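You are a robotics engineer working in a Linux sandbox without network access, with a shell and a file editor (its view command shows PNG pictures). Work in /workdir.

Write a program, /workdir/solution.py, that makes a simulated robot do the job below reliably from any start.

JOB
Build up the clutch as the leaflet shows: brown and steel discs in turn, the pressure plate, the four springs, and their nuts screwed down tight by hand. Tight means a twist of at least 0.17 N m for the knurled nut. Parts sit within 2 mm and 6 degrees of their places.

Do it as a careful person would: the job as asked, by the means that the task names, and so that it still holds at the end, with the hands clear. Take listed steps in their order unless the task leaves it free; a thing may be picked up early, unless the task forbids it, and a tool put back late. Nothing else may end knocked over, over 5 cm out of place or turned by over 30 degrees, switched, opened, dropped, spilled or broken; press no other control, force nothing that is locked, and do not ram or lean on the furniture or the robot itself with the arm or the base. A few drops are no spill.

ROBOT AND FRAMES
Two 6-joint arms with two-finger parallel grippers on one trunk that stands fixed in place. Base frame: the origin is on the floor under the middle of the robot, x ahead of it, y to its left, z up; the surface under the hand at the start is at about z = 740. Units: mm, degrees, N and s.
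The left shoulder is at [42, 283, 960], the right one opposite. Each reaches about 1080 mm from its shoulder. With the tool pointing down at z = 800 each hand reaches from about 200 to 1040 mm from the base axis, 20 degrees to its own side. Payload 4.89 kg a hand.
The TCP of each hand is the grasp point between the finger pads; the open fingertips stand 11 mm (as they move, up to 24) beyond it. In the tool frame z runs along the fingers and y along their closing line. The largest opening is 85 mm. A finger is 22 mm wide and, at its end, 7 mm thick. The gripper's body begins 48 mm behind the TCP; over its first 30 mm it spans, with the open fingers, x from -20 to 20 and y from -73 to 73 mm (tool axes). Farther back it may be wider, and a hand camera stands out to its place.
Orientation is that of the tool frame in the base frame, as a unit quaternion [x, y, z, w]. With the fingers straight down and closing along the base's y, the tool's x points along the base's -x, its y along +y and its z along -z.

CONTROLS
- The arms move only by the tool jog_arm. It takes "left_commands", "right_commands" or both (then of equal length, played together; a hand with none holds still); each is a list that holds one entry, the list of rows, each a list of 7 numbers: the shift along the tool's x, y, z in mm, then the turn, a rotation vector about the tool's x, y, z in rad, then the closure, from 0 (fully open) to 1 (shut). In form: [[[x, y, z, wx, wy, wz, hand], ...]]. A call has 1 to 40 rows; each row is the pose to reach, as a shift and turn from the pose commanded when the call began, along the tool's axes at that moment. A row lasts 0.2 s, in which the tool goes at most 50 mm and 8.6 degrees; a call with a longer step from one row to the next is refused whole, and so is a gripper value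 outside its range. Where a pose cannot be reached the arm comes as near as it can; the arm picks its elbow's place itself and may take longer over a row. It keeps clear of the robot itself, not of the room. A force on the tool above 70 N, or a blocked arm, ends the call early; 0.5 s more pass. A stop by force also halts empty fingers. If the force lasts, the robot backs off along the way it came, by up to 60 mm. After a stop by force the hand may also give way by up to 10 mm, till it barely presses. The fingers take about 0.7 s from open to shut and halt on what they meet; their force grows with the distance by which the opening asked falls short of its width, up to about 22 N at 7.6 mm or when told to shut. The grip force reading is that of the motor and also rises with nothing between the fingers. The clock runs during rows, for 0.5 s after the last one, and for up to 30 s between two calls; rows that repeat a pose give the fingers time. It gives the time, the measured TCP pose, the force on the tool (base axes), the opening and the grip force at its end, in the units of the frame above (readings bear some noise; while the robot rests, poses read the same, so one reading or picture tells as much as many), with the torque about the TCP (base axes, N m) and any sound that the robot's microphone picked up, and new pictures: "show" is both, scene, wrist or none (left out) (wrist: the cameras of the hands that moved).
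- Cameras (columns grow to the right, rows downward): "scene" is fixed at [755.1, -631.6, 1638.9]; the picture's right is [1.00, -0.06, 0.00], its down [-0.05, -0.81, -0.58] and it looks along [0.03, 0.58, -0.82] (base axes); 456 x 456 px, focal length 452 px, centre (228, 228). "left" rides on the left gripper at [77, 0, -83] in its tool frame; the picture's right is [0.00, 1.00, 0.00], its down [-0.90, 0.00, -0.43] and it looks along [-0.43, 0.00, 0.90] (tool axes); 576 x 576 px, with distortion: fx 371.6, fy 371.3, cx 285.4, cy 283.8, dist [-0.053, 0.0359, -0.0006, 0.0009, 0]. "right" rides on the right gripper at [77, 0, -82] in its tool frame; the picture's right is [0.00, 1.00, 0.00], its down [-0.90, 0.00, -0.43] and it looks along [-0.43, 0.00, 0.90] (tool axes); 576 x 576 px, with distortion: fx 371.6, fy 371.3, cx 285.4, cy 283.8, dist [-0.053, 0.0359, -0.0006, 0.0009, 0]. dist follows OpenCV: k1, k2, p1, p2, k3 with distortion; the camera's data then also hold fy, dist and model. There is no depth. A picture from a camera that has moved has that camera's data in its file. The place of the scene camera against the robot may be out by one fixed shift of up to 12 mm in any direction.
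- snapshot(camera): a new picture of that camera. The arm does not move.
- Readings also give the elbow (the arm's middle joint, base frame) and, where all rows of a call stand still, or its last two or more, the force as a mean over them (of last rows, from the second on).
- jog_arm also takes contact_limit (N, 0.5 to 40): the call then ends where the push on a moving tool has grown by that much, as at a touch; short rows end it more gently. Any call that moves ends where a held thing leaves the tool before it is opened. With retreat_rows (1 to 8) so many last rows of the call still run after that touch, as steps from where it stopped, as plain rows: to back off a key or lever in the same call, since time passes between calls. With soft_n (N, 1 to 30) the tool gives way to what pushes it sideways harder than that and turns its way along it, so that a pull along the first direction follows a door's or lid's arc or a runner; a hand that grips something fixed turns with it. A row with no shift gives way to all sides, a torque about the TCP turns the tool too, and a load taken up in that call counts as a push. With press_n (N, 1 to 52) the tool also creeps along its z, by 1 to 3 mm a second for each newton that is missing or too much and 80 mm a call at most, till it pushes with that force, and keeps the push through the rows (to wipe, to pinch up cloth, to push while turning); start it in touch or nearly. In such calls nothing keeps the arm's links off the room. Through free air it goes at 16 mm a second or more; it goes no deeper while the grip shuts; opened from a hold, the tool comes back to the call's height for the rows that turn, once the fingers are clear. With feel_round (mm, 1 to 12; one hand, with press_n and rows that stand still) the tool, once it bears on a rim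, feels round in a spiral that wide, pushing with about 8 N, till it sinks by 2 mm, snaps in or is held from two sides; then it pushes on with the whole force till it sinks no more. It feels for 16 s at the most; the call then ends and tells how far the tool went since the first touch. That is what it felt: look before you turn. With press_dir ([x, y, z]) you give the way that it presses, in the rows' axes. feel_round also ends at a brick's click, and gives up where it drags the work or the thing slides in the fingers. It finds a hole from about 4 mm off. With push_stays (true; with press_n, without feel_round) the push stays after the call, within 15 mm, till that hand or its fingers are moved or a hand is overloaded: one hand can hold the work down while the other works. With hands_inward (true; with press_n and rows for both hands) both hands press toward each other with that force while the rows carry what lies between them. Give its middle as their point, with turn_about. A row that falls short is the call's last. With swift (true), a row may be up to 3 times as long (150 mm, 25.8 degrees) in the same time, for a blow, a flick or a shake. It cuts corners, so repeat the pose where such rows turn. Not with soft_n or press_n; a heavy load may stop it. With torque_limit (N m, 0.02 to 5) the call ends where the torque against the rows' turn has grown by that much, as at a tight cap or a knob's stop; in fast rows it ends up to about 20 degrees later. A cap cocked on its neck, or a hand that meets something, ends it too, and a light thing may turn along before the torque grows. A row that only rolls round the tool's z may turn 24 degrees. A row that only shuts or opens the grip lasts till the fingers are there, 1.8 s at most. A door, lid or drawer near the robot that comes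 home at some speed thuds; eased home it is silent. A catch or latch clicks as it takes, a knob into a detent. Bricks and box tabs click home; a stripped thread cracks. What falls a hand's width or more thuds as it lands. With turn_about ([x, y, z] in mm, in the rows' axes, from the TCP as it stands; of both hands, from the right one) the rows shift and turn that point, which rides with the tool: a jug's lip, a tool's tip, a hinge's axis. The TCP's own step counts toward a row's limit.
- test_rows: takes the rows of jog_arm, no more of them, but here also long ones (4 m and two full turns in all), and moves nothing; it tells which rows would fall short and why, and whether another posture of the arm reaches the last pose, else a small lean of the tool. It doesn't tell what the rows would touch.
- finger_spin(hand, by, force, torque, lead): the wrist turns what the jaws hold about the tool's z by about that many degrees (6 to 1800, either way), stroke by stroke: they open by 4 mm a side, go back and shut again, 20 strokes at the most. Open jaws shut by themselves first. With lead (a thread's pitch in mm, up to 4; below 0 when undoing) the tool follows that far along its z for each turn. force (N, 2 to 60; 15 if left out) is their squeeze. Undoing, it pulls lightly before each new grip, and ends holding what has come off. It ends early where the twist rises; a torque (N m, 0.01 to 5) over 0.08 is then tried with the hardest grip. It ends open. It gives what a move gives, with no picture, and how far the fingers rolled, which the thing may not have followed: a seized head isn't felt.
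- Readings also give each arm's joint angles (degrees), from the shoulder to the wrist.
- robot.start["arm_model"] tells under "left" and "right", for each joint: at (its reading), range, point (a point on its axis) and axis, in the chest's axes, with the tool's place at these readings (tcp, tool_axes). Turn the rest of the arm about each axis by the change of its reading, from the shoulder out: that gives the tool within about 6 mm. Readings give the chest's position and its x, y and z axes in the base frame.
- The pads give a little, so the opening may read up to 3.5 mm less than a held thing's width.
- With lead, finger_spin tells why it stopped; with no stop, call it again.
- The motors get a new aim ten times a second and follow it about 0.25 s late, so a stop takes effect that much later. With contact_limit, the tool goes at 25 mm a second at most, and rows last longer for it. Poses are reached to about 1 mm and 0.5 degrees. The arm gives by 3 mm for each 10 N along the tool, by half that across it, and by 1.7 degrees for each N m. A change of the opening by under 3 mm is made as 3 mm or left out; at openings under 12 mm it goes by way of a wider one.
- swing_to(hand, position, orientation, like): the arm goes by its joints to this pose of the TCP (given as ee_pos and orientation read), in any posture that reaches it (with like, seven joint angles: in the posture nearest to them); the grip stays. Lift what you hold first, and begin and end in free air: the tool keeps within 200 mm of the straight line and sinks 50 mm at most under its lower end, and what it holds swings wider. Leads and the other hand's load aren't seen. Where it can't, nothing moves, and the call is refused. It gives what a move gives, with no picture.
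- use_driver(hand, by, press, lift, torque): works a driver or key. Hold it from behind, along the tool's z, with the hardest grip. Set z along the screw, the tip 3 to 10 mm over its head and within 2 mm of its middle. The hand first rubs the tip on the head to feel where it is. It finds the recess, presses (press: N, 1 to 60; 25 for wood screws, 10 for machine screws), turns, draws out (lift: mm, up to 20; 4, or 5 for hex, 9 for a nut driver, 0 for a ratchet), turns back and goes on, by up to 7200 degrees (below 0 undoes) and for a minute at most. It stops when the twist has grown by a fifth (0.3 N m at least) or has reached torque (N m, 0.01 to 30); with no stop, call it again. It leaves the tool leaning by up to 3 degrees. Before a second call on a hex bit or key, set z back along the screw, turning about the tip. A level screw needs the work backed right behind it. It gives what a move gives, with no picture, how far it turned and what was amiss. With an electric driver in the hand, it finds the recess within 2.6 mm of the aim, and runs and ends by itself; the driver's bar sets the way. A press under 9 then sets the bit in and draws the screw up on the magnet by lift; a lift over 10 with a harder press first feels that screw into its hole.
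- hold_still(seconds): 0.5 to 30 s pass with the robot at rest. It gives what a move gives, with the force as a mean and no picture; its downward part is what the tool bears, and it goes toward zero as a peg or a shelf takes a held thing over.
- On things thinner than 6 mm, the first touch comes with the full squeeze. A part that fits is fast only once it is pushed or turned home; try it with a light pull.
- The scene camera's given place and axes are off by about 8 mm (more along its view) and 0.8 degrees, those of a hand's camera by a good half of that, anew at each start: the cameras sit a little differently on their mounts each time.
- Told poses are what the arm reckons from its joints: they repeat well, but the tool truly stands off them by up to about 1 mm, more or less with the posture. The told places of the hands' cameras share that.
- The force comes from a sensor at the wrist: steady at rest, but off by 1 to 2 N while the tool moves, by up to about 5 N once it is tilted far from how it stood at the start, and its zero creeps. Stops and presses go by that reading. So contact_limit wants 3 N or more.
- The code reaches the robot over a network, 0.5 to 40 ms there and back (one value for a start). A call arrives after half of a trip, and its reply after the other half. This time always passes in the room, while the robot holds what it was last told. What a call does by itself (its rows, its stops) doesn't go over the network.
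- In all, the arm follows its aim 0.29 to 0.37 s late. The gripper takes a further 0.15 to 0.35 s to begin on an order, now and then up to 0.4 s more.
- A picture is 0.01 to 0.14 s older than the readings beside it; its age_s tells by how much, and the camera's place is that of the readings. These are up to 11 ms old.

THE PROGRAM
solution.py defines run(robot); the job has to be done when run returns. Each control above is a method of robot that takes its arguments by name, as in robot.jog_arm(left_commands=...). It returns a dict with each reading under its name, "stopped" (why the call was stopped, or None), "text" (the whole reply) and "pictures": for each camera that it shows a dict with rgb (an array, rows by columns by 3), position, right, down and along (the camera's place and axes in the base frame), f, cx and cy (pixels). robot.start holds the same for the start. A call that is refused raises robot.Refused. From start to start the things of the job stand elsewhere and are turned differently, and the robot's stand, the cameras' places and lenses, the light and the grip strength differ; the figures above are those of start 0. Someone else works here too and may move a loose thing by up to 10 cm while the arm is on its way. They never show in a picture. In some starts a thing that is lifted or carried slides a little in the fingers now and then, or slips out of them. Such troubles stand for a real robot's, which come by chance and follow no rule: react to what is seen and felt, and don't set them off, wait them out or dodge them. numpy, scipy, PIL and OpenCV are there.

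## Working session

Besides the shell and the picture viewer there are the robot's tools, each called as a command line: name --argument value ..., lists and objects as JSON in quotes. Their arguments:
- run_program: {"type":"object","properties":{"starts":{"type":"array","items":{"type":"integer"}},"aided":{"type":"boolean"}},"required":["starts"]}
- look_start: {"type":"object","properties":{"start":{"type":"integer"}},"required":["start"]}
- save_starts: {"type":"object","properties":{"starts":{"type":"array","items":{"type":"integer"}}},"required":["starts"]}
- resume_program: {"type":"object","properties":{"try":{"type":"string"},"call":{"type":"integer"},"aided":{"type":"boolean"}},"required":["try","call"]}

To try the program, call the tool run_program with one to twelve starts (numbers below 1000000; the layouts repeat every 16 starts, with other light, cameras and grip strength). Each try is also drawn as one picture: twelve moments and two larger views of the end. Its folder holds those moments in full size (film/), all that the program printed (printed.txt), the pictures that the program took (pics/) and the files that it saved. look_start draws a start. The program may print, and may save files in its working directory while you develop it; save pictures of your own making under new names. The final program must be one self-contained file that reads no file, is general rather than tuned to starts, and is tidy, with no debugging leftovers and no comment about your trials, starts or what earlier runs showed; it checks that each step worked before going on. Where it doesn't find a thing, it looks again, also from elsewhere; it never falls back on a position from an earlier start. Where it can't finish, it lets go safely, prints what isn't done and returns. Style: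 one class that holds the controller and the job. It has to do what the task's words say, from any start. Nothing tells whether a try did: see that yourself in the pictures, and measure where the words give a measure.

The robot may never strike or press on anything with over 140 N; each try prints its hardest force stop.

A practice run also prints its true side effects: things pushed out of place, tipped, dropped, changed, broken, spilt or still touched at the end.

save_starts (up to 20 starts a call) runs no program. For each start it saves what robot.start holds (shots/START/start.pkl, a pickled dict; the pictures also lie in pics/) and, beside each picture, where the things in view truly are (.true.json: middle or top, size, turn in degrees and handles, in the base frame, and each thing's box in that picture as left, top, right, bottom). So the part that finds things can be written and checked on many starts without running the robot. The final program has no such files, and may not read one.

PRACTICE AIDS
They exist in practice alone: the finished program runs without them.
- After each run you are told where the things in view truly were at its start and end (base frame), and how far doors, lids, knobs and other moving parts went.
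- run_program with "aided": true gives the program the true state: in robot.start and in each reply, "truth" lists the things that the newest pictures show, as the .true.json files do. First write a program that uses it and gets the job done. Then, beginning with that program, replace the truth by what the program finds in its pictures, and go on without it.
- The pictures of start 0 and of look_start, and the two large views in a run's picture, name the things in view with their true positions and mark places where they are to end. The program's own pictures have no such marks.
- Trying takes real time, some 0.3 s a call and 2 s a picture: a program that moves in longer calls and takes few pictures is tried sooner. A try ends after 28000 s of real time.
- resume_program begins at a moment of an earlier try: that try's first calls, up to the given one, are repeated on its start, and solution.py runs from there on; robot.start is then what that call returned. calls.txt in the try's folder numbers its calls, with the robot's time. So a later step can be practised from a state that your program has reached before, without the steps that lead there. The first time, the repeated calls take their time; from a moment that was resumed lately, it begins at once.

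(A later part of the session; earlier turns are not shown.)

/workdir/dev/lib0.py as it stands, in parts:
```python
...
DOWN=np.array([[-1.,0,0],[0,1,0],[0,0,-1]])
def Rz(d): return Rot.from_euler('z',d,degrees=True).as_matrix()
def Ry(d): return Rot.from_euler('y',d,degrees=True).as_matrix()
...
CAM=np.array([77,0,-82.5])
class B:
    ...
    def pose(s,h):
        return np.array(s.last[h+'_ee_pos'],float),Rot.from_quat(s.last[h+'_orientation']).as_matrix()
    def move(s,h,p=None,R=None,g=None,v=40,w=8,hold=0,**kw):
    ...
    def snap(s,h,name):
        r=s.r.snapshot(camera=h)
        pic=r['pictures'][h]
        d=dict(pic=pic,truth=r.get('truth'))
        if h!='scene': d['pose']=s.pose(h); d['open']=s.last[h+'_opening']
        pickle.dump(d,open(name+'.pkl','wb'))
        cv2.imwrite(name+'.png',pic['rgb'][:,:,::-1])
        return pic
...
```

```bash
cd /workdir; ls runs/003_start0 runs/003_start0/*/ | head -80; grep -v "^\[{" runs/003_start0/printed.txt | cut -c1-220| head -20; head -20 runs/003_start0/calls.txt
```

```text
runs/003_start0:
bask0.pkl
bask0.png
bask1.pkl
bask1.png
bask2.pkl
bask2.png
bask3.pkl
bask3.png
calls.txt
film
film.png
fric0.pkl
fric0.png
fric1.pkl
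fric1.png
fric2.pkl
fric2.png
leaf0.pkl
leaf0.png
leaf1.pkl
leaf1.png
leaf2.pkl
leaf2.png
leaf3.pkl
leaf3.png
leaf4.pkl
leaf4.png
nut0.pkl
nut0.png
pics
plate0.pkl
plate0.png
plate1.pkl
plate1.png
printed.txt
solution.py
spring0.pkl
spring0.png
steel0.pkl
steel0.png

runs/003_start0/film/:
00_0s.png
01_6s.png
02_6s.png
03_11s.png
04_18s.png
05_18s.png
06_24s.png
07_24s.png
08_31s.png
09_37s.png
10_37s.png
11_37s.png

runs/003_start0/pics/:
000_left.json
000_left.png
000_right.json
000_right.png
000_scene.json
000_scene.png
003_left.json
003_left.png
006_left.json
006_left.png
008_left.json
008_left.png
010_left.json
010_left.png
012_left.json
012_left.png
016_left.json
016_left.png
018_left.json
018_left.png
020_left.json
020_left.png
023_left.json
['Refused', 'start']
mv right t 1.3 [ 600. -350. 1100.] err [0.  0.2 0. ] [ 0.11 -0.    0.  ] F [0.2, 0.1, 0.1] M [-0.01, 0.03, -0.01] op 85.1 0.1 None
mv left t 4.6 [ 998.9  150.  1070.6] err [-15.5   3.1  -1.6] [-0.14  0.63  0.09] F [0.0, 0.0, 0.9] M [-0.05, -0.01, 0.03] op 85.1 0.0 None
mv left t 5.5 [1076.1  200.  1027.1] err [-89.9 -44.9  40.8] [-0.11  0.29 -0.02] F [-0.1, -0.4, 0.7] M [0.0, -0.03, 0.05] op 85.1 0.1 None
mv left t 6.4 [1076.1   80.  1027.1] err [-88.8  74.2  39.5] [-0.22  0.18 -0.05] F [-0.4, 0.0, 0.7] M [-0.05, -0.04, 0.02] op 85.1 0.2 None
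mv left t 7.3 [1049.    80.   954.5] err [-61.   72.  107.9] [-0.23 -9.82 -0.03] F [-0.1, 0.3, 1.1] M [-0.09, 0.0, 0.02] op 85.1 0.1 None
mv left t 8.2 [1049.   200.   954.5] err [-58.2 -43.1  97.7] [-0.23 -9.24 -0.03] F [-0.2, 0.0, 0.6] M [-0.04, -0.03, 0.03] op 85.1 0.1 None
mv left t 10.1 [830.  95. 950.] err [-0.3  0.   0.3] [ 0.11 -0.23 -0.34] F [0.1, 0.1, 0.3] M [-0.02, 0.02, 0.01] op 85.1 0.0 None
mv left t 11.3 [838.8  95.  886.6] err [-0.6 -0.4 -0.4] [0.   0.   0.34] F [-0.3, -0.5, 0.4] M [0.06, -0.04, 0.0] op 85.1 0.0 None
mv left t 12.7 [892.8  95.  893. ] err [-31.8  -0.1  -3.3] [ -0.15 -14.79   0.39] F [0.2, 0.3, -0.6] M [-0.03, 0.08, -0.01] op 85.1 0.1 None
mv left t 14.9 [790.   95.  884.9] err [-0.3  0.6 -0.4] [-0.08  0.09 -0.14] F [0.3, 0.4, 0.8] M [-0.09, 0.04, 0.0] op 85.1 0.0 None
mv left t 17.6 [834.4  87.4 886.6] err [-0.5  0.   0.1] [ 0.26 -0.02 -0.  ] F [-0.1, -0.1, 0.1] M [0.01, -0.02, -0.02] op 85.1 0.2 None
mv left t 19.9 [830. 200. 950.] err [ 0.4  0.4 -0.3] [ 0.    0.   -0.11] F [0.0, -0.5, 0.0] M [0.06, -0.02, -0.02] op 85.1 0.0 None
mv left t 21.2 [949.1 297.  836. ] err [-55.9 -45.9  52.2] [ -0.25 -12.14  -0.06] F [0.4, 0.3, -1.0] M [-0.03, 0.09, 0.0] op 85.1 0.1 None
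mv left t 22.1 [949.1 475.  836. ] err [ -56.  -214.5   50.9] [ -0.25 -11.67  -0.06] F [-0.2, -0.5, -0.6] M [0.09, 0.02, -0.04] op 85.1 0.0 None
mv left t 24.4 [908.1 475.  854.8] err [-0.8  0.1  0.7] [-0.11 -0.23 -0.11] F [0.3, -0.8, 0.2] M [0.09, 0.04, -0.01] op 85.1 0.1 None
mv left t 26.7 [702.1 290.  854.8] err [ 1.2 -0.9  0.2] [ 0.11  0.   -0.11] F [0.0, 0.4, 0.2] M [-0.06, 0.0, -0.01] op 85.1 0.0 None
mv left t 28.6 [ 600.  400. 1000.] err [-0.6 -0.9  0.1] [0.   0.   0.46] F [0.2, -0.6, 0.1] M [0.09, 0.04, -0.02] op 85.1 0.0 None
mv right t 31.3 [1015.1 -358.   833. ] err [-134.4    2.8   85.6] [ 0.   -8.33  0.  ] F [0.1, 0.4, 0.7] M [-0.05, -0.06, 0.0] op 85.1 0.1 None
mv right t 33.4 [ 929.  -358.   851.6] err [-0.4 -0.3  0.1] [ 0.02  0.18 -0.11] F [0.3, -1.8, 1.1] M [0.26, 0.1, 0.1] op 85.1 0.0 None
1 1.3 s jog_arm
2 4.6 s jog_arm
3 4.6 s snapshot
4 5.5 s jog_arm
5 5.5 s snapshot
6 6.4 s jog_arm
7 6.4 s snapshot
8 7.3 s jog_arm
9 7.3 s snapshot
10 8.2 s jog_arm
11 8.2 s snapshot
12 10.1 s jog_arm
13 11.3 s jog_arm
14 11.3 s snapshot
15 12.7 s jog_arm
16 12.7 s snapshot
17 14.9 s jog_arm
18 14.9 s snapshot
19 17.6 s jog_arm
20 17.6 s snapshot
```

```bash
cd /workdir; cat > dev/mk.py <<'E'
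import sys,cv2,numpy as np
# mk.py out scale ncol files...
out=sys.argv[1]; sc=float(sys.argv[2]); nc=int(sys.argv[3]); ims=[]
for f in sys.argv[4:]:
    crop=None
    if ':' in f: f,c=f.split(':'); crop=list(map(int,c.split(',')))
    im=cv2.imread(f)
    if crop: im=im[crop[1]:crop[3],crop[0]:crop[2]]
    im=cv2.resize(im,None,fx=sc,fy=sc,interpolation=cv2.INTER_CUBIC if sc>=1 else cv2.INTER_AREA)
    cv2.putText(im,f.split('/')[-1][:-4],(3,14),0,0.45,(0,255,255),1)
    ims.append(im)
H=max(i.shape[0] for i in ims);W=max(i.shape[1] for i in ims)
ims=[np.pad(i,((0,H-i.shape[0]),(0,W-i.shape[1]),(0,0))) for i in ims]
while len(ims)%nc: ims.append(np.zeros_like(ims[0]))
cv2.imwrite(out,np.vstack([np.hstack(ims[i:i+nc]) for i in range(0,len(ims),nc)]))
E
cd runs/003_start0; python3 -c "
import cv2
im=cv2.imread('leaf0.png')[::-1,::-1]; cv2.imwrite('/workdir/view/a.png',cv2.resize(im,None,fx=2,fy=2,interpolation=cv2.INTER_CUBIC))"
python3 ../../dev/mk.py /workdir/view/b.png 1.3 2 bask0.png bask1.png bask2.png bask3.png
```

```text
(no output)
```

View /workdir/view/a.png

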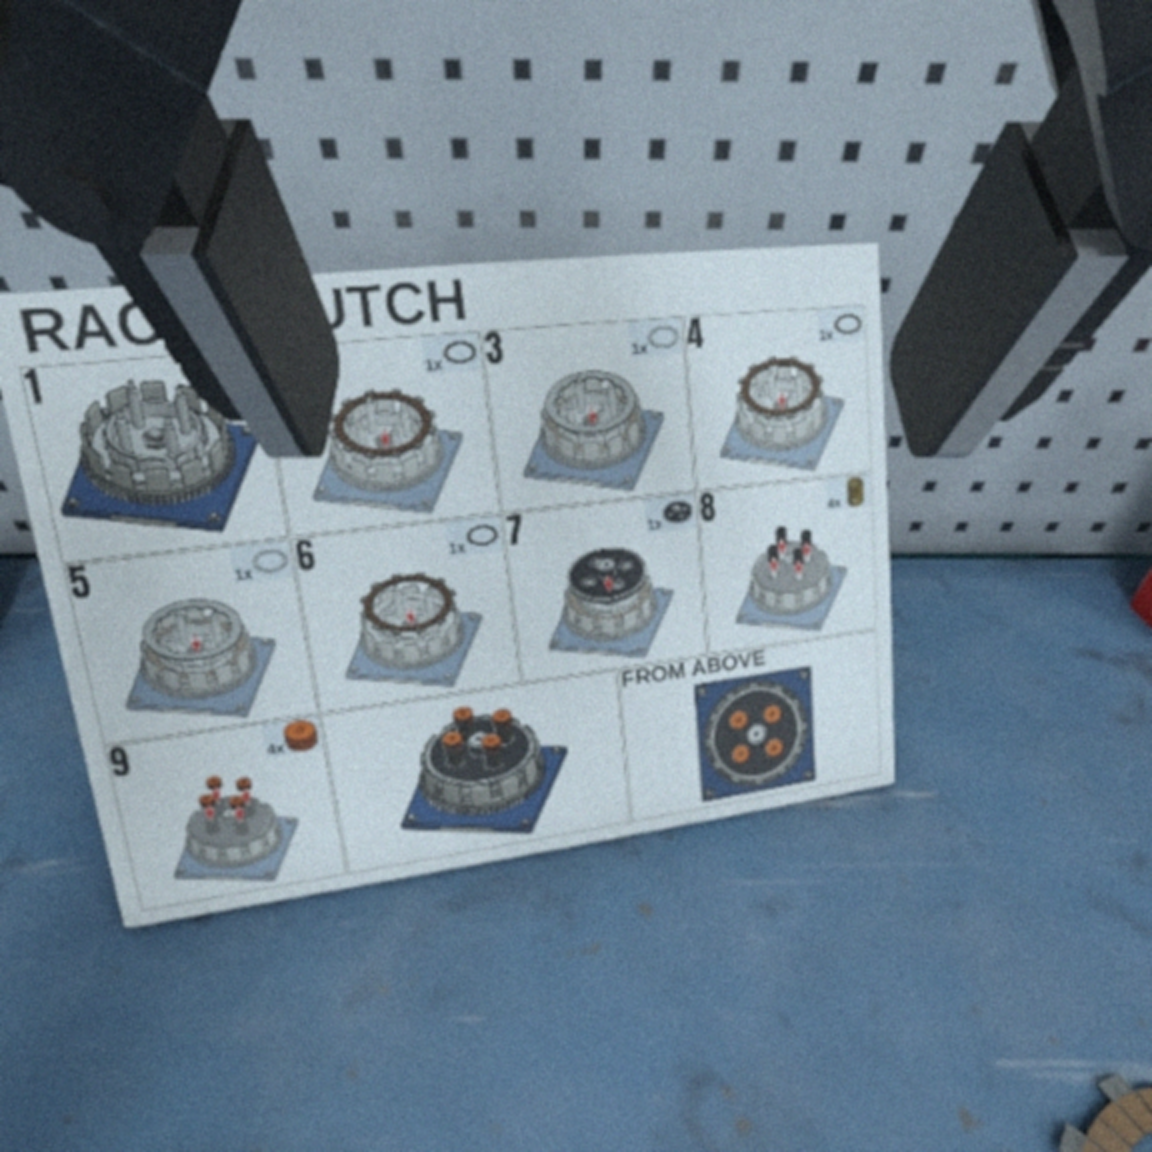

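View /workdir/view/b.png

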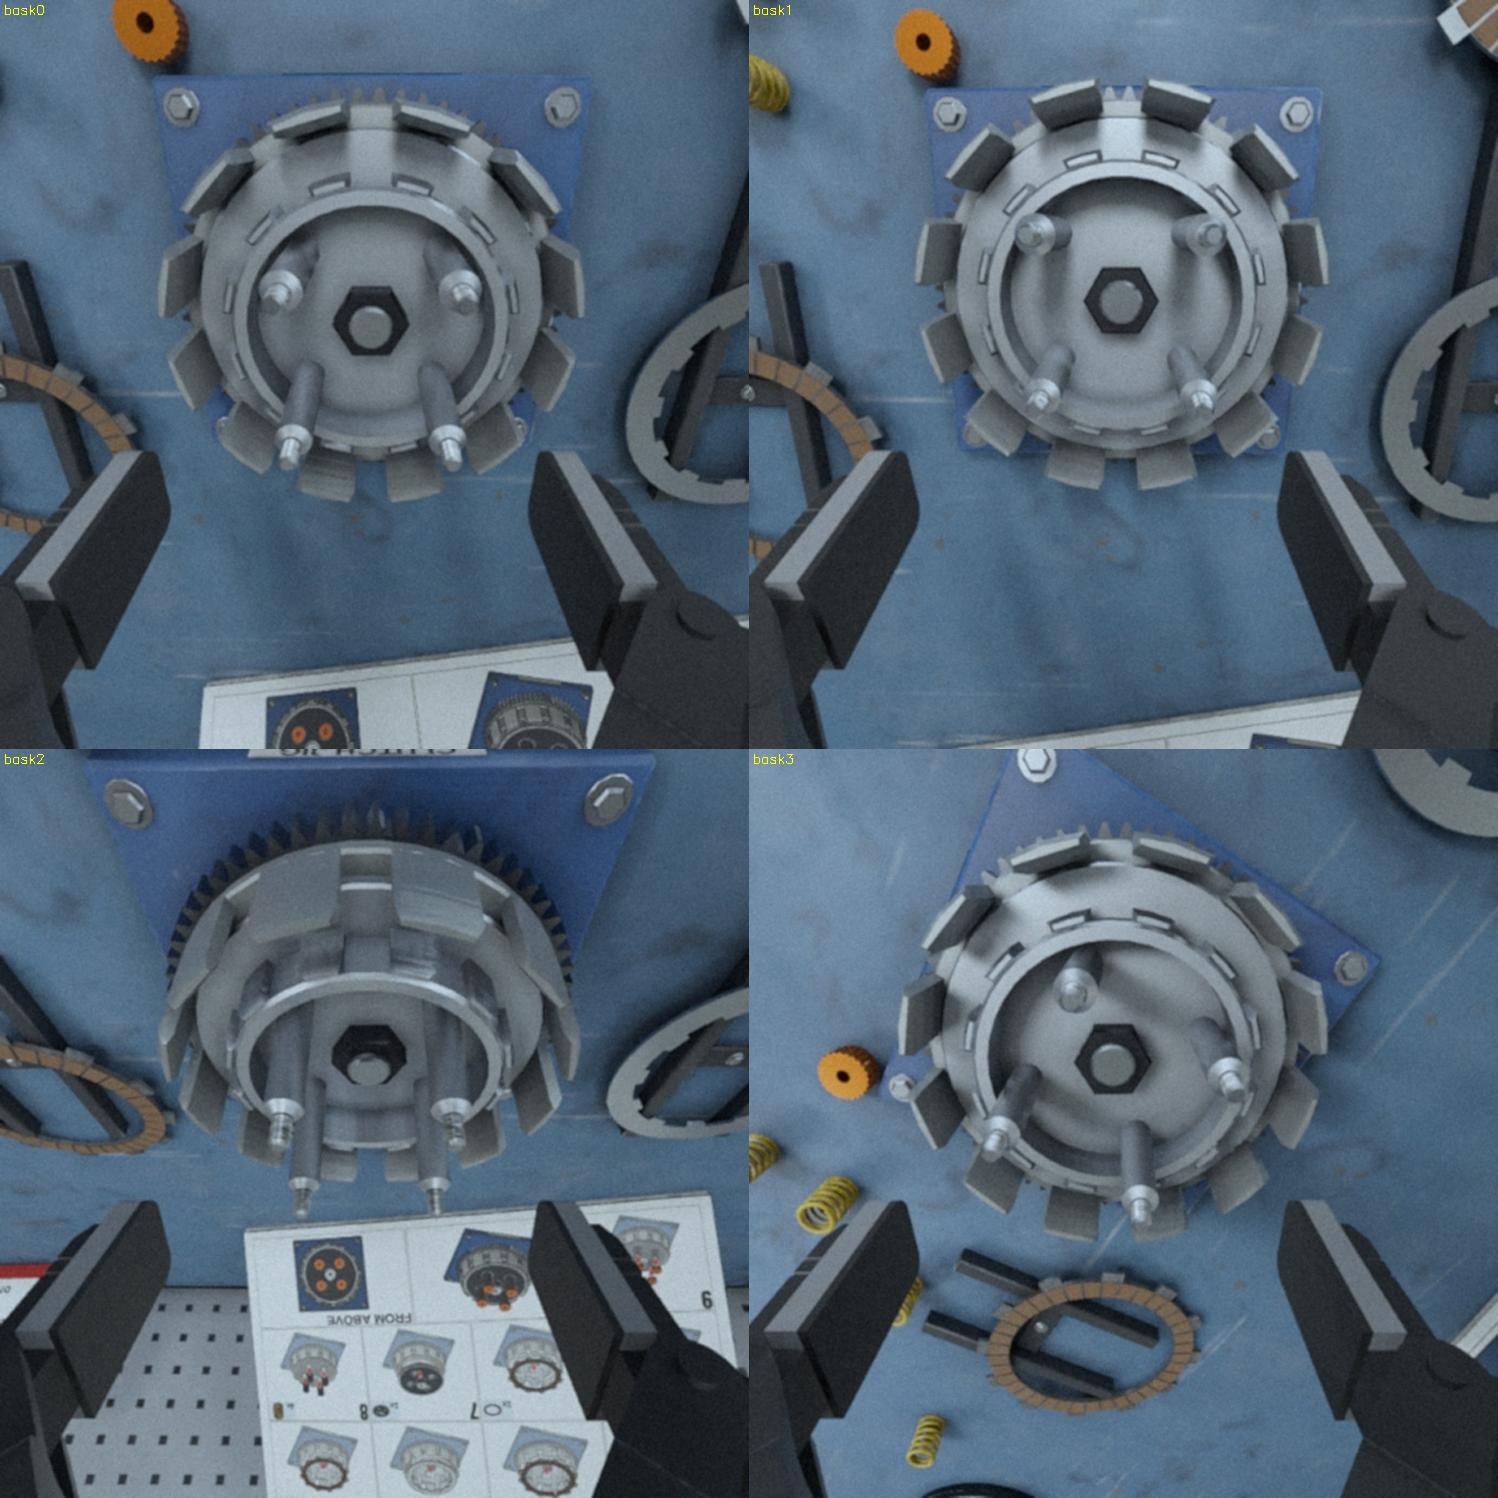

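```bash
cd /workdir/runs/003_start0; python3 ../../dev/mk.py /workdir/view/b.png 1.1 3 steel0.png:0,0,576,450 fric1.png:0,0,576,450 fric2.png:0,0,576,450 plate1.png:0,0,576,450 spring0.png:0,0,576,450 nut0.png:0,0,576,450
```

```text
(no output)
```

View /workdir/view/b.png

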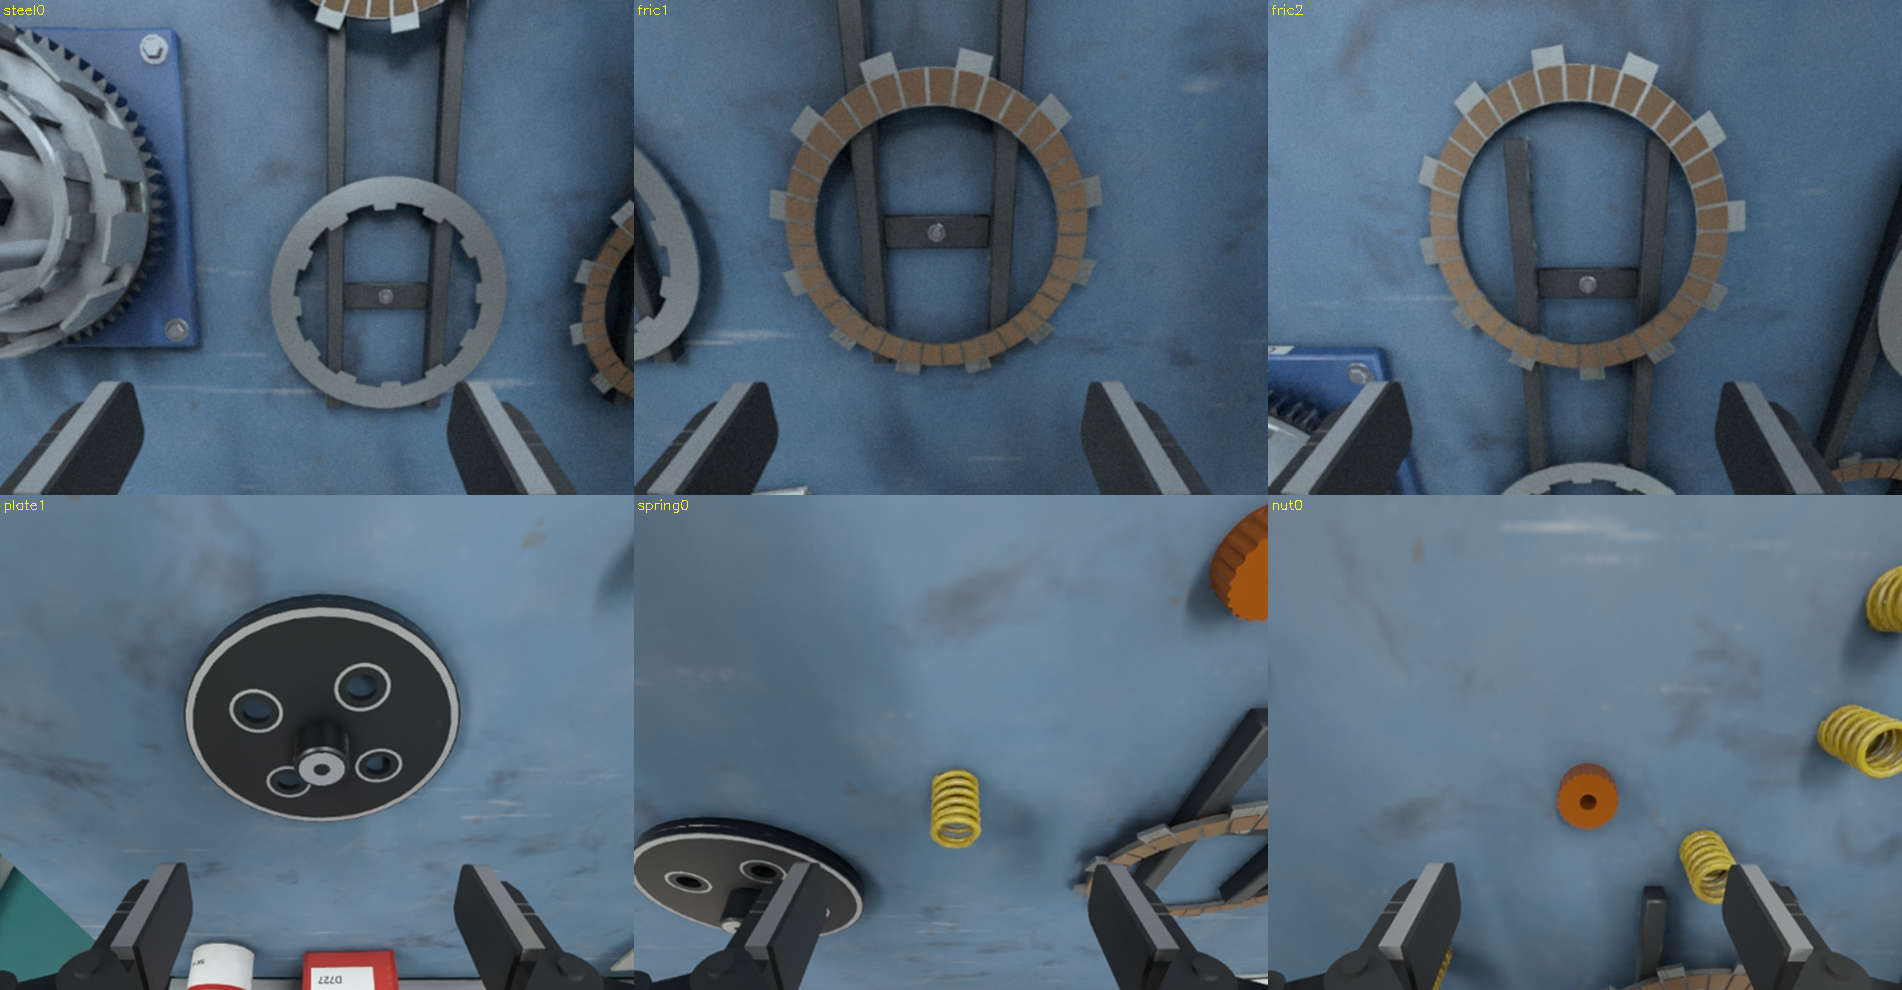

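```bash
cd /workdir; cat > dev/geo.py <<'E'
import numpy as np,cv2,pickle
class Cam:
    def __init__(s,pic):
        s.p=np.array(pic['position'],float); R=np.array([pic['right'],pic['down'],pic['along']],float)
        u,_,vt=np.linalg.svd(R); s.R=u@vt
        s.K=np.array([[pic['f'],0,pic['cx']],[0,pic.get('fy',pic['f']),pic['cy']],[0,0,1.]])
        s.d=np.array(pic.get('dist',[0]*5),float); s.rgb=pic['rgb']
    def proj(s,P):
        P=np.atleast_2d(P).astype(float)
        return cv2.projectPoints((P-s.p)@s.R.T,np.zeros(3),np.zeros(3),s.K,s.d)[0][:,0]
    def ray(s,uv):
        n=cv2.undistortPoints(np.array(uv,float).reshape(-1,1,2),s.K,s.d)[:,0]
        d=np.c_[n,np.ones(len(n))]@s.R
        return d/np.linalg.norm(d,axis=1)[:,None]
    def at(s,uv,z):
        d=s.ray(uv); return s.p+d*((z-s.p[2])/d[:,2])[:,None]
def tri(obs):
    A=0;b=0
    for c,uv in obs:
        d=c.ray(uv)[0]; M=np.eye(3)-np.outer(d,d); A=A+M; b=b+M@c.p
    P=np.linalg.solve(A,b)
    return P,[np.round(c.proj(P)[0]-uv,1) for c,uv in obs]
def load(f): return Cam(pickle.load(open(f,'rb'))['pic'])
def ortho(c,ctr,z,half,res):
    n=int(2*half/res); g=(np.arange(n)-n/2+.5)*res
    X,Y=np.meshgrid(g,g,indexing='ij')
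    uv=c.proj(np.c_[X.ravel()+ctr[0],Y.ravel()+ctr[1],np.full(n*n,z)]).reshape(n,n,2).astype(np.float32)
    return cv2.remap(c.rgb,uv[...,0],uv[...,1],cv2.INTER_CUBIC)
E
cat > dev/t1.py <<'E'
from geo import *
C=[load(f'../runs/003_start0/bask{i}.pkl') for i in range(4)]
def T(name,pts):
    obs=[(C[i],(np.array(p)-np.array([(i%2)*749,(i//2)*749]))/1.3) for i,p in pts.items()]
    P,r=tri(obs); print(name,P.round(1),r)
T('shaft',{0:(371,325),1:(1121,298),2:(369,1070),3:(1110,1061)})
T('studA',{0:(274,302),1:(1032,233),2:(280,1140)})
T('studB',{0:(465,300),1:(1210,236),2:(455,1138)})
T('studC',{0:(288,460),1:(1037,403),2:(302,1213)})
T('studD',{0:(453,460),1:(1203,404),2:(436,1212)})
T('coneA',{0:(280,288),2:(282,1113)})
T('bolt',{0:(181,107),1:(949,114),2:(127,805)})
T('bolt2',{0:(563,107),1:(1297,114),2:(610,800)})
T('corner',{0:(591,77),1:(1322,90),2:(657,757)})
T('fing',{0:(395,101),1:(1145,79),2:(393,914)})
T('hub in',{0:(371,205),1:(1122,176),2:(367,990)})
T('hub out',{0:(371,190),1:(1122,163),2:(367,976)})
T('floor',{0:(371,128),1:(1122,117),2:(367,891)})
E
cd dev; python3 t1.py; cd ../runs/003_start0;  python3 ../../dev/mk.py /workdir/view/b.png 4 1 bask2.png:110,50,460,380
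```

```text
shaft [823.6  95.2 795.3] [array([ 3.6, -3.1]), array([3. , 1.5]), array([ 2.8, -3.2]), array([-1.6, 10.4])]
studA [799.5  68.1 844.6] [array([ 2.3, -3. ]), array([-1.1,  2.2]), array([-1. ,  1.1])]
studB [799.5 118.8 843.6] [array([ 0.6, -1.4]), array([-0.,  1.]), array([-0.6,  0.4])]
studC [849.8  68.3 845.6] [array([ 1.3, -3.3]), array([0.2, 2.3]), array([-1.2,  1.2])]
studD [849.9 119.1 845. ] [array([-0.1, -3.3]), array([-0.2,  2.3]), array([0.3, 1.1])]
coneA [799.6  67.6 834.5] [array([1. , 0.1]), array([-1. ,  0.1])]
bolt [748.1  17.5 753. ] [array([ 0.2, -1.7]), array([0.8, 1.4]), array([-1.4,  0.6])]
bolt2 [747.1 169.7 752.5] [array([ 0.4, -1.8]), array([-1.6,  1.6]), array([1.8, 0.6])]
corner [736.6 180.  750.2] [array([ 0.9, -1.2]), array([-2.5,  1.4]), array([2.7, 0.2])]
fing [749.9 100.3 809.9] [array([ 1.1, -1.4]), array([-1.4,  1. ]), array([0.7, 0.5])]
hub in [779.4  93.4 803.5] [array([ 0.7, -2.2]), array([-0.6,  1.6]), array([-0.1,  0.7])]
hub out [774.9  93.4 802.5] [array([ 0.7, -2. ]), array([-0.5,  1.4]), array([-0.2,  0.7])]
floor [756.6  93.3 788. ] [array([ 0.8, -1.3]), array([-0.3,  0.9]), array([-0.5,  0.4])]
```

View /workdir/view/b.png

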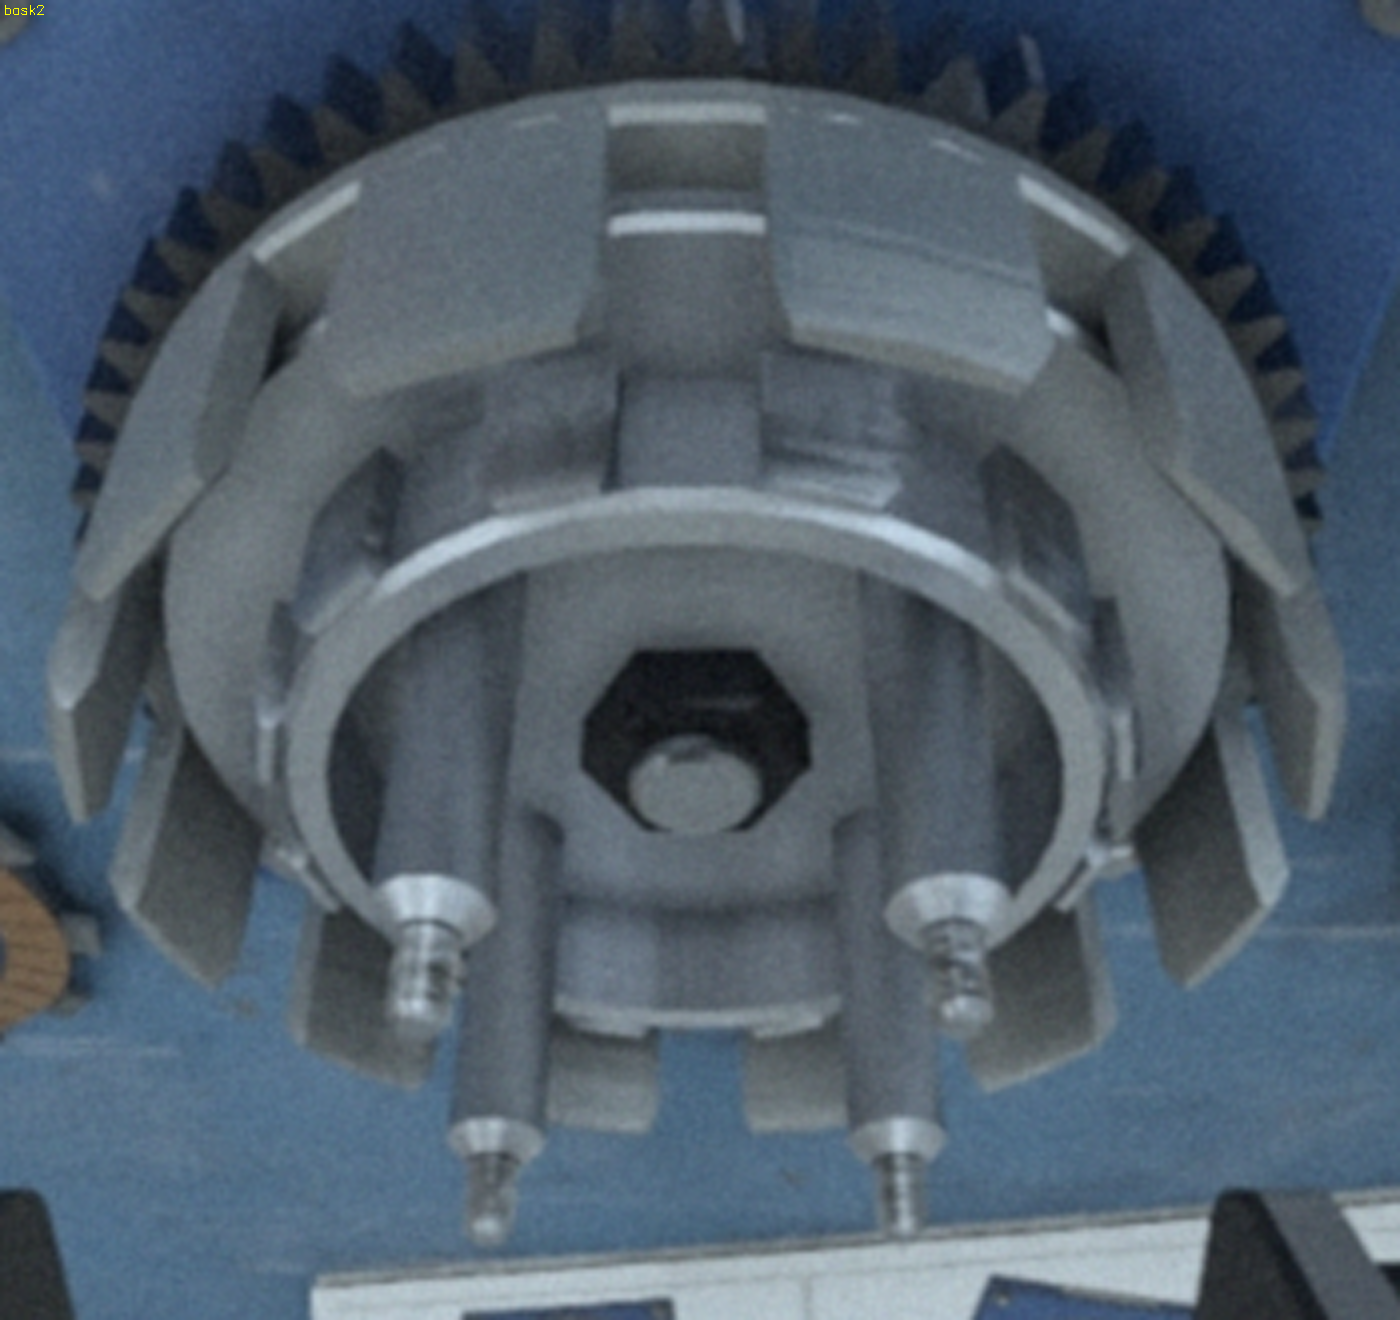

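```bash
cd /workdir; cat dev/lib0.py > solution.py; cat >> solution.py <<'E'
def run(robot):
    b=B(robot)
    c=np.array([880,47,790.])
    b.move('left',[850,60,900],DOWN)
    k=0
    for yaw in (0,-60,-120,-170,-90,0,60,120,150,80):
        b.move('left',[855,58,890 if k%2 else 905],Rz(yaw)@DOWN,hold=2); b.snap('left',f'L{k:02d}'); k+=1
    b.move('left',[820,70,950],DOWN)
    for yaw,pitch,d in ((0,-25,190),(-60,-25,190),(50,-25,190),(0,0,260),(-25,-40,200)):
        R=Rz(yaw)@Ry(pitch)@DOWN
        al=R@np.array([-0.43,0,0.9]); dn=R@np.array([-0.9,0,-0.43])
        b.move('left',c-al*d+dn*15-R@CAM,R,hold=2); b.snap('left',f'L{k:02d}'); k+=1
    b.move('left',[800,80,950],DOWN)
    p0,R0=b.pose('left')
    for tgt in ([905,22,855],[905,72,855],[855,22,855],[895,26,855],[890,28,855]):
      for lean in (0,5):
        R=Rz(-25)@Ry(-lean)@DOWN
        row=[*map(float,R0.T@(np.array(tgt)-p0)),*map(float,Rot.from_matrix(R0.T@R).as_rotvec()),0]
        r=robot.test_rows(left_commands=[[row]])
        print(tgt,lean,r if len(str(r))<900 else r['text'])
    b.move('left',[600,60,900],DOWN,hold=2); b.snap('left','F0')
    for g in (0.3,0.55,0.7,0.8,0.9,1.0):
        b.move('left',g=g,hold=4); b.snap('left',f'F{int(g*100)}')
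    b.move('left',[600,400,1000],DOWN,g=0)
    k=0
    b.move('right',[900,-369,900],DOWN)
    for yaw in (0,-70,-140,-70,0,70,140,70):
        b.move('right',[945,-369,860 if k%2 else 850],Rz(yaw)@DOWN,hold=2); b.snap('right',f'R{k:02d}'); k+=1
    c=np.array([969,-369,750.])
    for yaw,pitch,d in ((0,-25,190),(-60,-25,190),(50,-25,190)):
        R=Rz(yaw)@Ry(pitch)@DOWN
        al=R@np.array([-0.43,0,0.9]); dn=R@np.array([-0.9,0,-0.43])
        b.move('right',c-al*d+dn*15-R@CAM,R,hold=2); b.snap('right',f'R{k:02d}'); k+=1
E
```

```text
(no output)
```

run_program --starts '[1]' --aided true

```text
start 1: the program ran to its end; ended at 102 s after 81 calls; force stops 0; side effects: none; picture: runs/004_start1/film.png
truly, at the start (base frame, mm): lined friction disc middle [758.0, 247.0, 754.0], turned -82.0 degrees; plain steel disc middle [758.0, 425.0, 753.0], turned -70.0 degrees; lined friction disc middle [942.0, -150.0, 754.0], turned -100.0 degrees; plain steel disc middle [936.0, 247.0, 753.0], turned -86.0 degrees; lined friction disc middle [936.0, 425.0, 754.0], turned -73.0 degrees; pressure plate middle [969.0, -369.0, 755.0], turned 11.0 degrees; coil spring middle [755.0, -101.0, 754.0], turned -112.0 degrees; coil spring middle [714.0, -129.0, 754.0], turned -90.0 degrees; coil spring middle [817.0, -206.0, 754.0], turned 44.0 degrees; coil spring middle [842.0, -337.0, 754.0], turned 60.0 degrees; knurled nut middle [665.0, -102.0, 746.0], turned -163.0 degrees; knurled nut middle [781.0, -161.0, 746.0], turned -3.0 degrees; knurled nut middle [683.0, -319.0, 746.0], turned -159.0 degrees; knurled nut middle [766.0, -340.0, 746.0], turned -160.0 degrees
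truly, at the end (base frame, mm): lined friction disc middle [758.0, 247.0, 754.0], turned -82.0 degrees; plain steel disc middle [758.0, 425.0, 753.0], turned -70.0 degrees; lined friction disc middle [942.0, -150.0, 754.0], turned -100.0 degrees; plain steel disc middle [936.0, 247.0, 753.0], turned -86.0 degrees; lined friction disc middle [936.0, 425.0, 754.0], turned -73.0 degrees; pressure plate middle [969.0, -369.0, 755.0], turned 11.0 degrees; coil spring middle [755.0, -101.0, 754.0], turned -112.0 degrees; coil spring middle [714.0, -129.0, 754.0], turned -90.0 degrees; coil spring middle [817.0, -206.0, 754.0], turned 44.0 degrees; coil spring middle [842.0, -337.0, 754.0], turned 60.0 degrees; knurled nut middle [665.0, -102.0, 746.0], turned -163.0 degrees; knurled nut middle [781.0, -161.0, 746.0], turned -3.0 degrees; knurled nut middle [683.0, -319.0, 746.0], turned -159.0 degrees; knurled nut middle [766.0, -340.0, 746.0], turned -160.0 degrees; brake cleaner can middle [1320.0, -511.0, 835.0], turned -90.0 degrees; sealed gear oil bottle middle [1340.0, -371.0, 845.0], turned -86.0 degrees
0.11 0.11] F [0.3, 0.2, 0.6] M [-0.02, 0.04, -0.01] op 85.2 0.1 None
mv left t 53.0 [599.9  60.7 899.8] err [0. 0. 0.] [0. 0. 0.] F [0.5, 0.3, 0.5] M [-0.03, 0.07, 0.0] op 59.3 0.0 None
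mv left t 55.1 [599.9  60.7 899.8] err [0. 0. 0.] [0. 0. 0.] F [0.6, 0.0, 0.6] M [0.02, 0.08, 0.01] op 38.4 0.0 None
mv left t 57.3 [599.9  60.7 899.8] err [0. 0. 0.] [0. 0. 0.] F [0.5, 0.1, 0.3] M [0.0, 0.07, 0.0] op 25.2 0.0 None
mv left t 59.3 [599.9  60.7 899.8] err [0. 0. 0.] [0. 0. 0.] F [0.4, 0.2, 0.2] M [0.0, 0.07, 0.0] op 17.3 0.0 None
mv left t 61.4 [599.9  60.7 899.8] err [0. 0. 0.] [0. 0. 0.] F [0.4, 0.1, 0.6] M [0.0, 0.06, -0.01] op 8.9 0.1 None
mv left t 63.6 [599.9  60.7 899.8] err [0. 0. 0.] [0. 0. 0.] F [0.6, 0.1, 0.6] M [0.01, 0.09, 0.0] op 0.0 31.1 None
mv left t 66.2 [ 600.  400. 1000.] err [ 1.3  0.  -0.6] [-0.34 -0.23 -0.34] F [0.1, 0.0, 0.8] M [0.01, 0.01, -0.02] op 85.2 0.1 None
mv right t 69.3 [ 900. -369.  900.] err [-0.1 -0.3  0. ] [0.   0.11 0.  ] F [-0.8, -0.1, 0.0] M [0.02, -0.11, 0.0] op 85.2 0.1 None
mv right t 70.8 [ 945. -369.  850.] err [ 0.  -0.4  0.4] [0. 0. 0.] F [0.0, -0.1, -0.7] M [0.03, 0.01, 0.0] op 85.2 0.0 None
mv right t 73.8 [ 945. -369.  860.] err [ 0.6 -0.2 -0.1] [-0.09  0.07 -0.05] F [-0.6, 0.2, -0.9] M [-0.02, -0.06, 0.0] op 85.2 0.1 None
mv right t 76.7 [ 945. -369.  850.] err [0.2 0.  0.2] [-0.07 -0.15 -0.12] F [-0.4, 0.5, 0.0] M [-0.06, -0.04, 0.0] op 85.2 0.0 None
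mv right t 79.7 [ 945. -369.  860.] err [-0.3  0.1  0.1] [ 0.12 -0.23  0.2 ] F [-0.3, 0.4, -0.9] M [-0.03, -0.02, 0.01] op 85.2 0.1 None
mv right t 82.7 [ 945. -369.  850.] err [-0.4  0.1 -0.3] [-0.23 -0.11 -0.11] F [-1.7, 0.5, 0.7] M [-0.04, -0.23, 0.0] op 85.2 0.1 None
mv right t 85.7 [ 945. -369.  860.] err [0.1 0.1 0.2] [0.19 0.13 0.05] F [0.0, 0.2, -0.6] M [-0.01, 0.04, 0.0] op 85.2 0.1 None
mv right t 88.6 [ 945. -369.  850.] err [-0.2  0.5 -0.3] [-0.14  0.29 -0.24] F [-0.3, 0.2, 0.2] M [0.0, -0.04, 0.0] op 85.2 0.1 None
mv right t 91.6 [ 945. -369.  860.] err [ 0.5 -0.5  0.1] [-0.03 -0.16  0.3 ] F [0.0, 0.4, 0.1] M [-0.03, 0.01, 0.01] op 85.2 0.1 None
mv right t 94.8 [ 936.8 -369.   839.8] err [ 0.2 -0.2  0.5] [0.   0.04 0.  ] F [2.2, -0.3, -2.3] M [0.0, 0.11, 0.01] op 85.2 0.1 None
mv right t 97.5 [ 952.9 -341.2  839.8] err [-0.4  0.3 -0.1] [ 0.03 -0.21  0.09] F [0.4, -0.4, -0.9] M [-0.01, -0.02, 0.0] op 85.2 0.0 None
mv right t 101.5 [ 948.3 -393.6  839.8] err [-0.3 -0.4 -0.6] [ 0.38  0.2  -0.09] F [1.1, 0.5, -2.6] M [0.06, 0.06, 0.0] op 85.2 0.0 None
```

```bash
cd /workdir; cut -c1-330 runs/004*/printed.txt | grep -v "^mv" | head -40;  grep "^mv" runs/004*/printed.txt | sed 's/F \[.*op/op/' | cut -c1-130
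```

```text
[905, 22, 855] 0 left hand would fall short: row 1 (row 1: joint 3 at its end (1 is at the shoulder); short by 26.0 mm and 4.0 degrees; no clear posture reaches the last pose from here; it does with the tool turned by [10.0, -28.0, 0.0] degrees about the base axes)
[905, 22, 855] 5 every row is in reach
[905, 72, 855] 0 every row is in reach
[905, 72, 855] 5 every row is in reach
[855, 22, 855] 0 every row is in reach
[855, 22, 855] 5 every row is in reach
[895, 26, 855] 0 left hand would fall short: row 1 (row 1: joint 3 at its end (1 is at the shoulder); short by 11.0 mm and 2.0 degrees; no clear posture reaches the last pose from here; it does with the tool turned by [10.0, -28.0, 0.0] degrees about the base axes)
[895, 26, 855] 5 every row is in reach
[890, 28, 855] 0 every row is in reach
[890, 28, 855] 5 every row is in reach
mv left t 3.0 [850.  60. 900.] err [-0.5  0.2 -0.7] [0.   0.23 0.  ] op 85.2 0.1 None
mv left t 4.3 [855.  58. 905.] err [-0.1  0.3  0.5] [-0.11  0.    0.  ] op 85.2 0.0 None
mv left t 7.0 [855.  58. 890.] err [ 0.5 -0.8 -0.4] [ 0.1  -0.06  0.1 ] op 85.2 0.0 None
mv left t 9.8 [855.  58. 905.] err [0.3 0.3 0.2] [-0.14 -0.21 -0.25] op 85.2 0.0 None
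mv left t 12.4 [855.  58. 890.] err [-0.2  0.5  0. ] [ 0.13 -0.22  0.33] op 85.2 0.0 None
mv left t 15.6 [855.  58. 905.] err [0.  0.1 0.1] [-0.08  0.24 -0.08] op 85.2 0.0 None
mv left t 19.1 [855.  58. 890.] err [-0.1 -0.3  0.1] [ 0.11  0.23 -0.23] op 85.2 0.0 None
mv left t 21.9 [855.  58. 905.] err [ 0.  -0.1 -0.4] [0.1  0.06 0.26] op 85.2 0.1 None
mv left t 24.7 [855.  58. 890.] err [-0.2 -0.2  0.1] [ 0.1  -0.06 -0.1 ] op 85.2 0.2 None
mv left t 26.7 [855.  58. 905.] err [-0.2  0.   0.1] [ 0.11 -0.03 -0.16] op 85.2 0.2 None
mv left t 29.6 [855.  58. 890.] err [ 1.   0.  -0.2] [-0.01 -0.16  0.02] op 85.2 0.0 None
mv left t 32.6 [820.  70. 950.] err [-0.6  1.   0.4] [-0.46 -0.11  0.23] op 85.2 0.1 None
mv left t 34.5 [847.8  47.  879.8] err [-0.7 -0.4 -0.6] [ 0.39  0.04 -0.15] op 85.2 0.1 None
mv left t 37.3 [863.9  74.8 879.8] err [0.5 0.7 0.1] [-0.09 -0.03 -0.12] op 85.2 0.0 None
mv left t 41.3 [859.3  22.4 879.8] err [-0.3 -0.4 -0.1] [ 0.06  0.3  -0.01] op 85.2 0.1 None
mv left t 43.9 [858.7  47.  948. ] err [0.3 0.4 0.1] [-0.11 -0.11  0.23] op 85.2 0.1 None
mv left t 46.2 [822.6  73.8 872.5] err [ 0.   0.1 -0.4] [-0.2   0.17 -0.03] op 85.2 0.0 None
mv left t 48.2 [800.  80. 950.] err [-0.7 -0.6  0.6] [ 0.23 -0.34  0.11] op 85.2 0.1 None
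mv left t 50.8 [600.  60. 900.] err [-0.1  0.7 -0.2] [0.11 0.11 0.11] op 85.2 0.1 None
mv left t 53.0 [599.9  60.7 899.8] err [0. 0. 0.] [0. 0. 0.] op 59.3 0.0 None
mv left t 55.1 [599.9  60.7 899.8] err [0. 0. 0.] [0. 0. 0.] op 38.4 0.0 None
mv left t 57.3 [599.9  60.7 899.8] err [0. 0. 0.] [0. 0. 0.] op 25.2 0.0 None
mv left t 59.3 [599.9  60.7 899.8] err [0. 0. 0.] [0. 0. 0.] op 17.3 0.0 None
mv left t 61.4 [599.9  60.7 899.8] err [0. 0. 0.] [0. 0. 0.] op 8.9 0.1 None
mv left t 63.6 [599.9  60.7 899.8] err [0. 0. 0.] [0. 0. 0.] op 0.0 31.1 None
mv left t 66.2 [ 600.  400. 1000.] err [ 1.3  0.  -0.6] [-0.34 -0.23 -0.34] op 85.2 0.1 None
mv right t 69.3 [ 900. -369.  900.] err [-0.1 -0.3  0. ] [0.   0.11 0.  ] op 85.2 0.1 None
mv right t 70.8 [ 945. -369.  850.] err [ 0.  -0.4  0.4] [0. 0. 0.] op 85.2 0.0 None
mv right t 73.8 [ 945. -369.  860.] err [ 0.6 -0.2 -0.1] [-0.09  0.07 -0.05] op 85.2 0.1 None
mv right t 76.7 [ 945. -369.  850.] err [0.2 0.  0.2] [-0.07 -0.15 -0.12] op 85.2 0.0 None
mv right t 79.7 [ 945. -369.  860.] err [-0.3  0.1  0.1] [ 0.12 -0.23  0.2 ] op 85.2 0.1 None
mv right t 82.7 [ 945. -369.  850.] err [-0.4  0.1 -0.3] [-0.23 -0.11 -0.11] op 85.2 0.1 None
mv right t 85.7 [ 945. -369.  860.] err [0.1 0.1 0.2] [0.19 0.13 0.05] op 85.2 0.1 None
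mv right t 88.6 [ 945. -369.  850.] err [-0.2  0.5 -0.3] [-0.14  0.29 -0.24] op 85.2 0.1 None
mv right t 91.6 [ 945. -369.  860.] err [ 0.5 -0.5  0.1] [-0.03 -0.16  0.3 ] op 85.2 0.1 None
mv right t 94.8 [ 936.8 -369.   839.8] err [ 0.2 -0.2  0.5] [0.   0.04 0.  ] op 85.2 0.1 None
mv right t 97.5 [ 952.9 -341.2  839.8] err [-0.4  0.3 -0.1] [ 0.03 -0.21  0.09] op 85.2 0.0 None
mv right t 101.5 [ 948.3 -393.6  839.8] err [-0.3 -0.4 -0.6] [ 0.38  0.2  -0.09] op 85.2 0.0 None
```

```bash
cd /workdir/runs/004_start1; python3 ../../dev/mk.py /workdir/view/b.png 1.5 2 F0.png:0,260,576,576 F55.png:0,260,576,576 F80.png:0,260,576,576 F100.png:0,260,576,576; python3 ../../dev/mk.py /workdir/view/a.png 4 2 F0.png:20,330,190,510 R04.png:390,330,560,510
```

```text
(no output)
```

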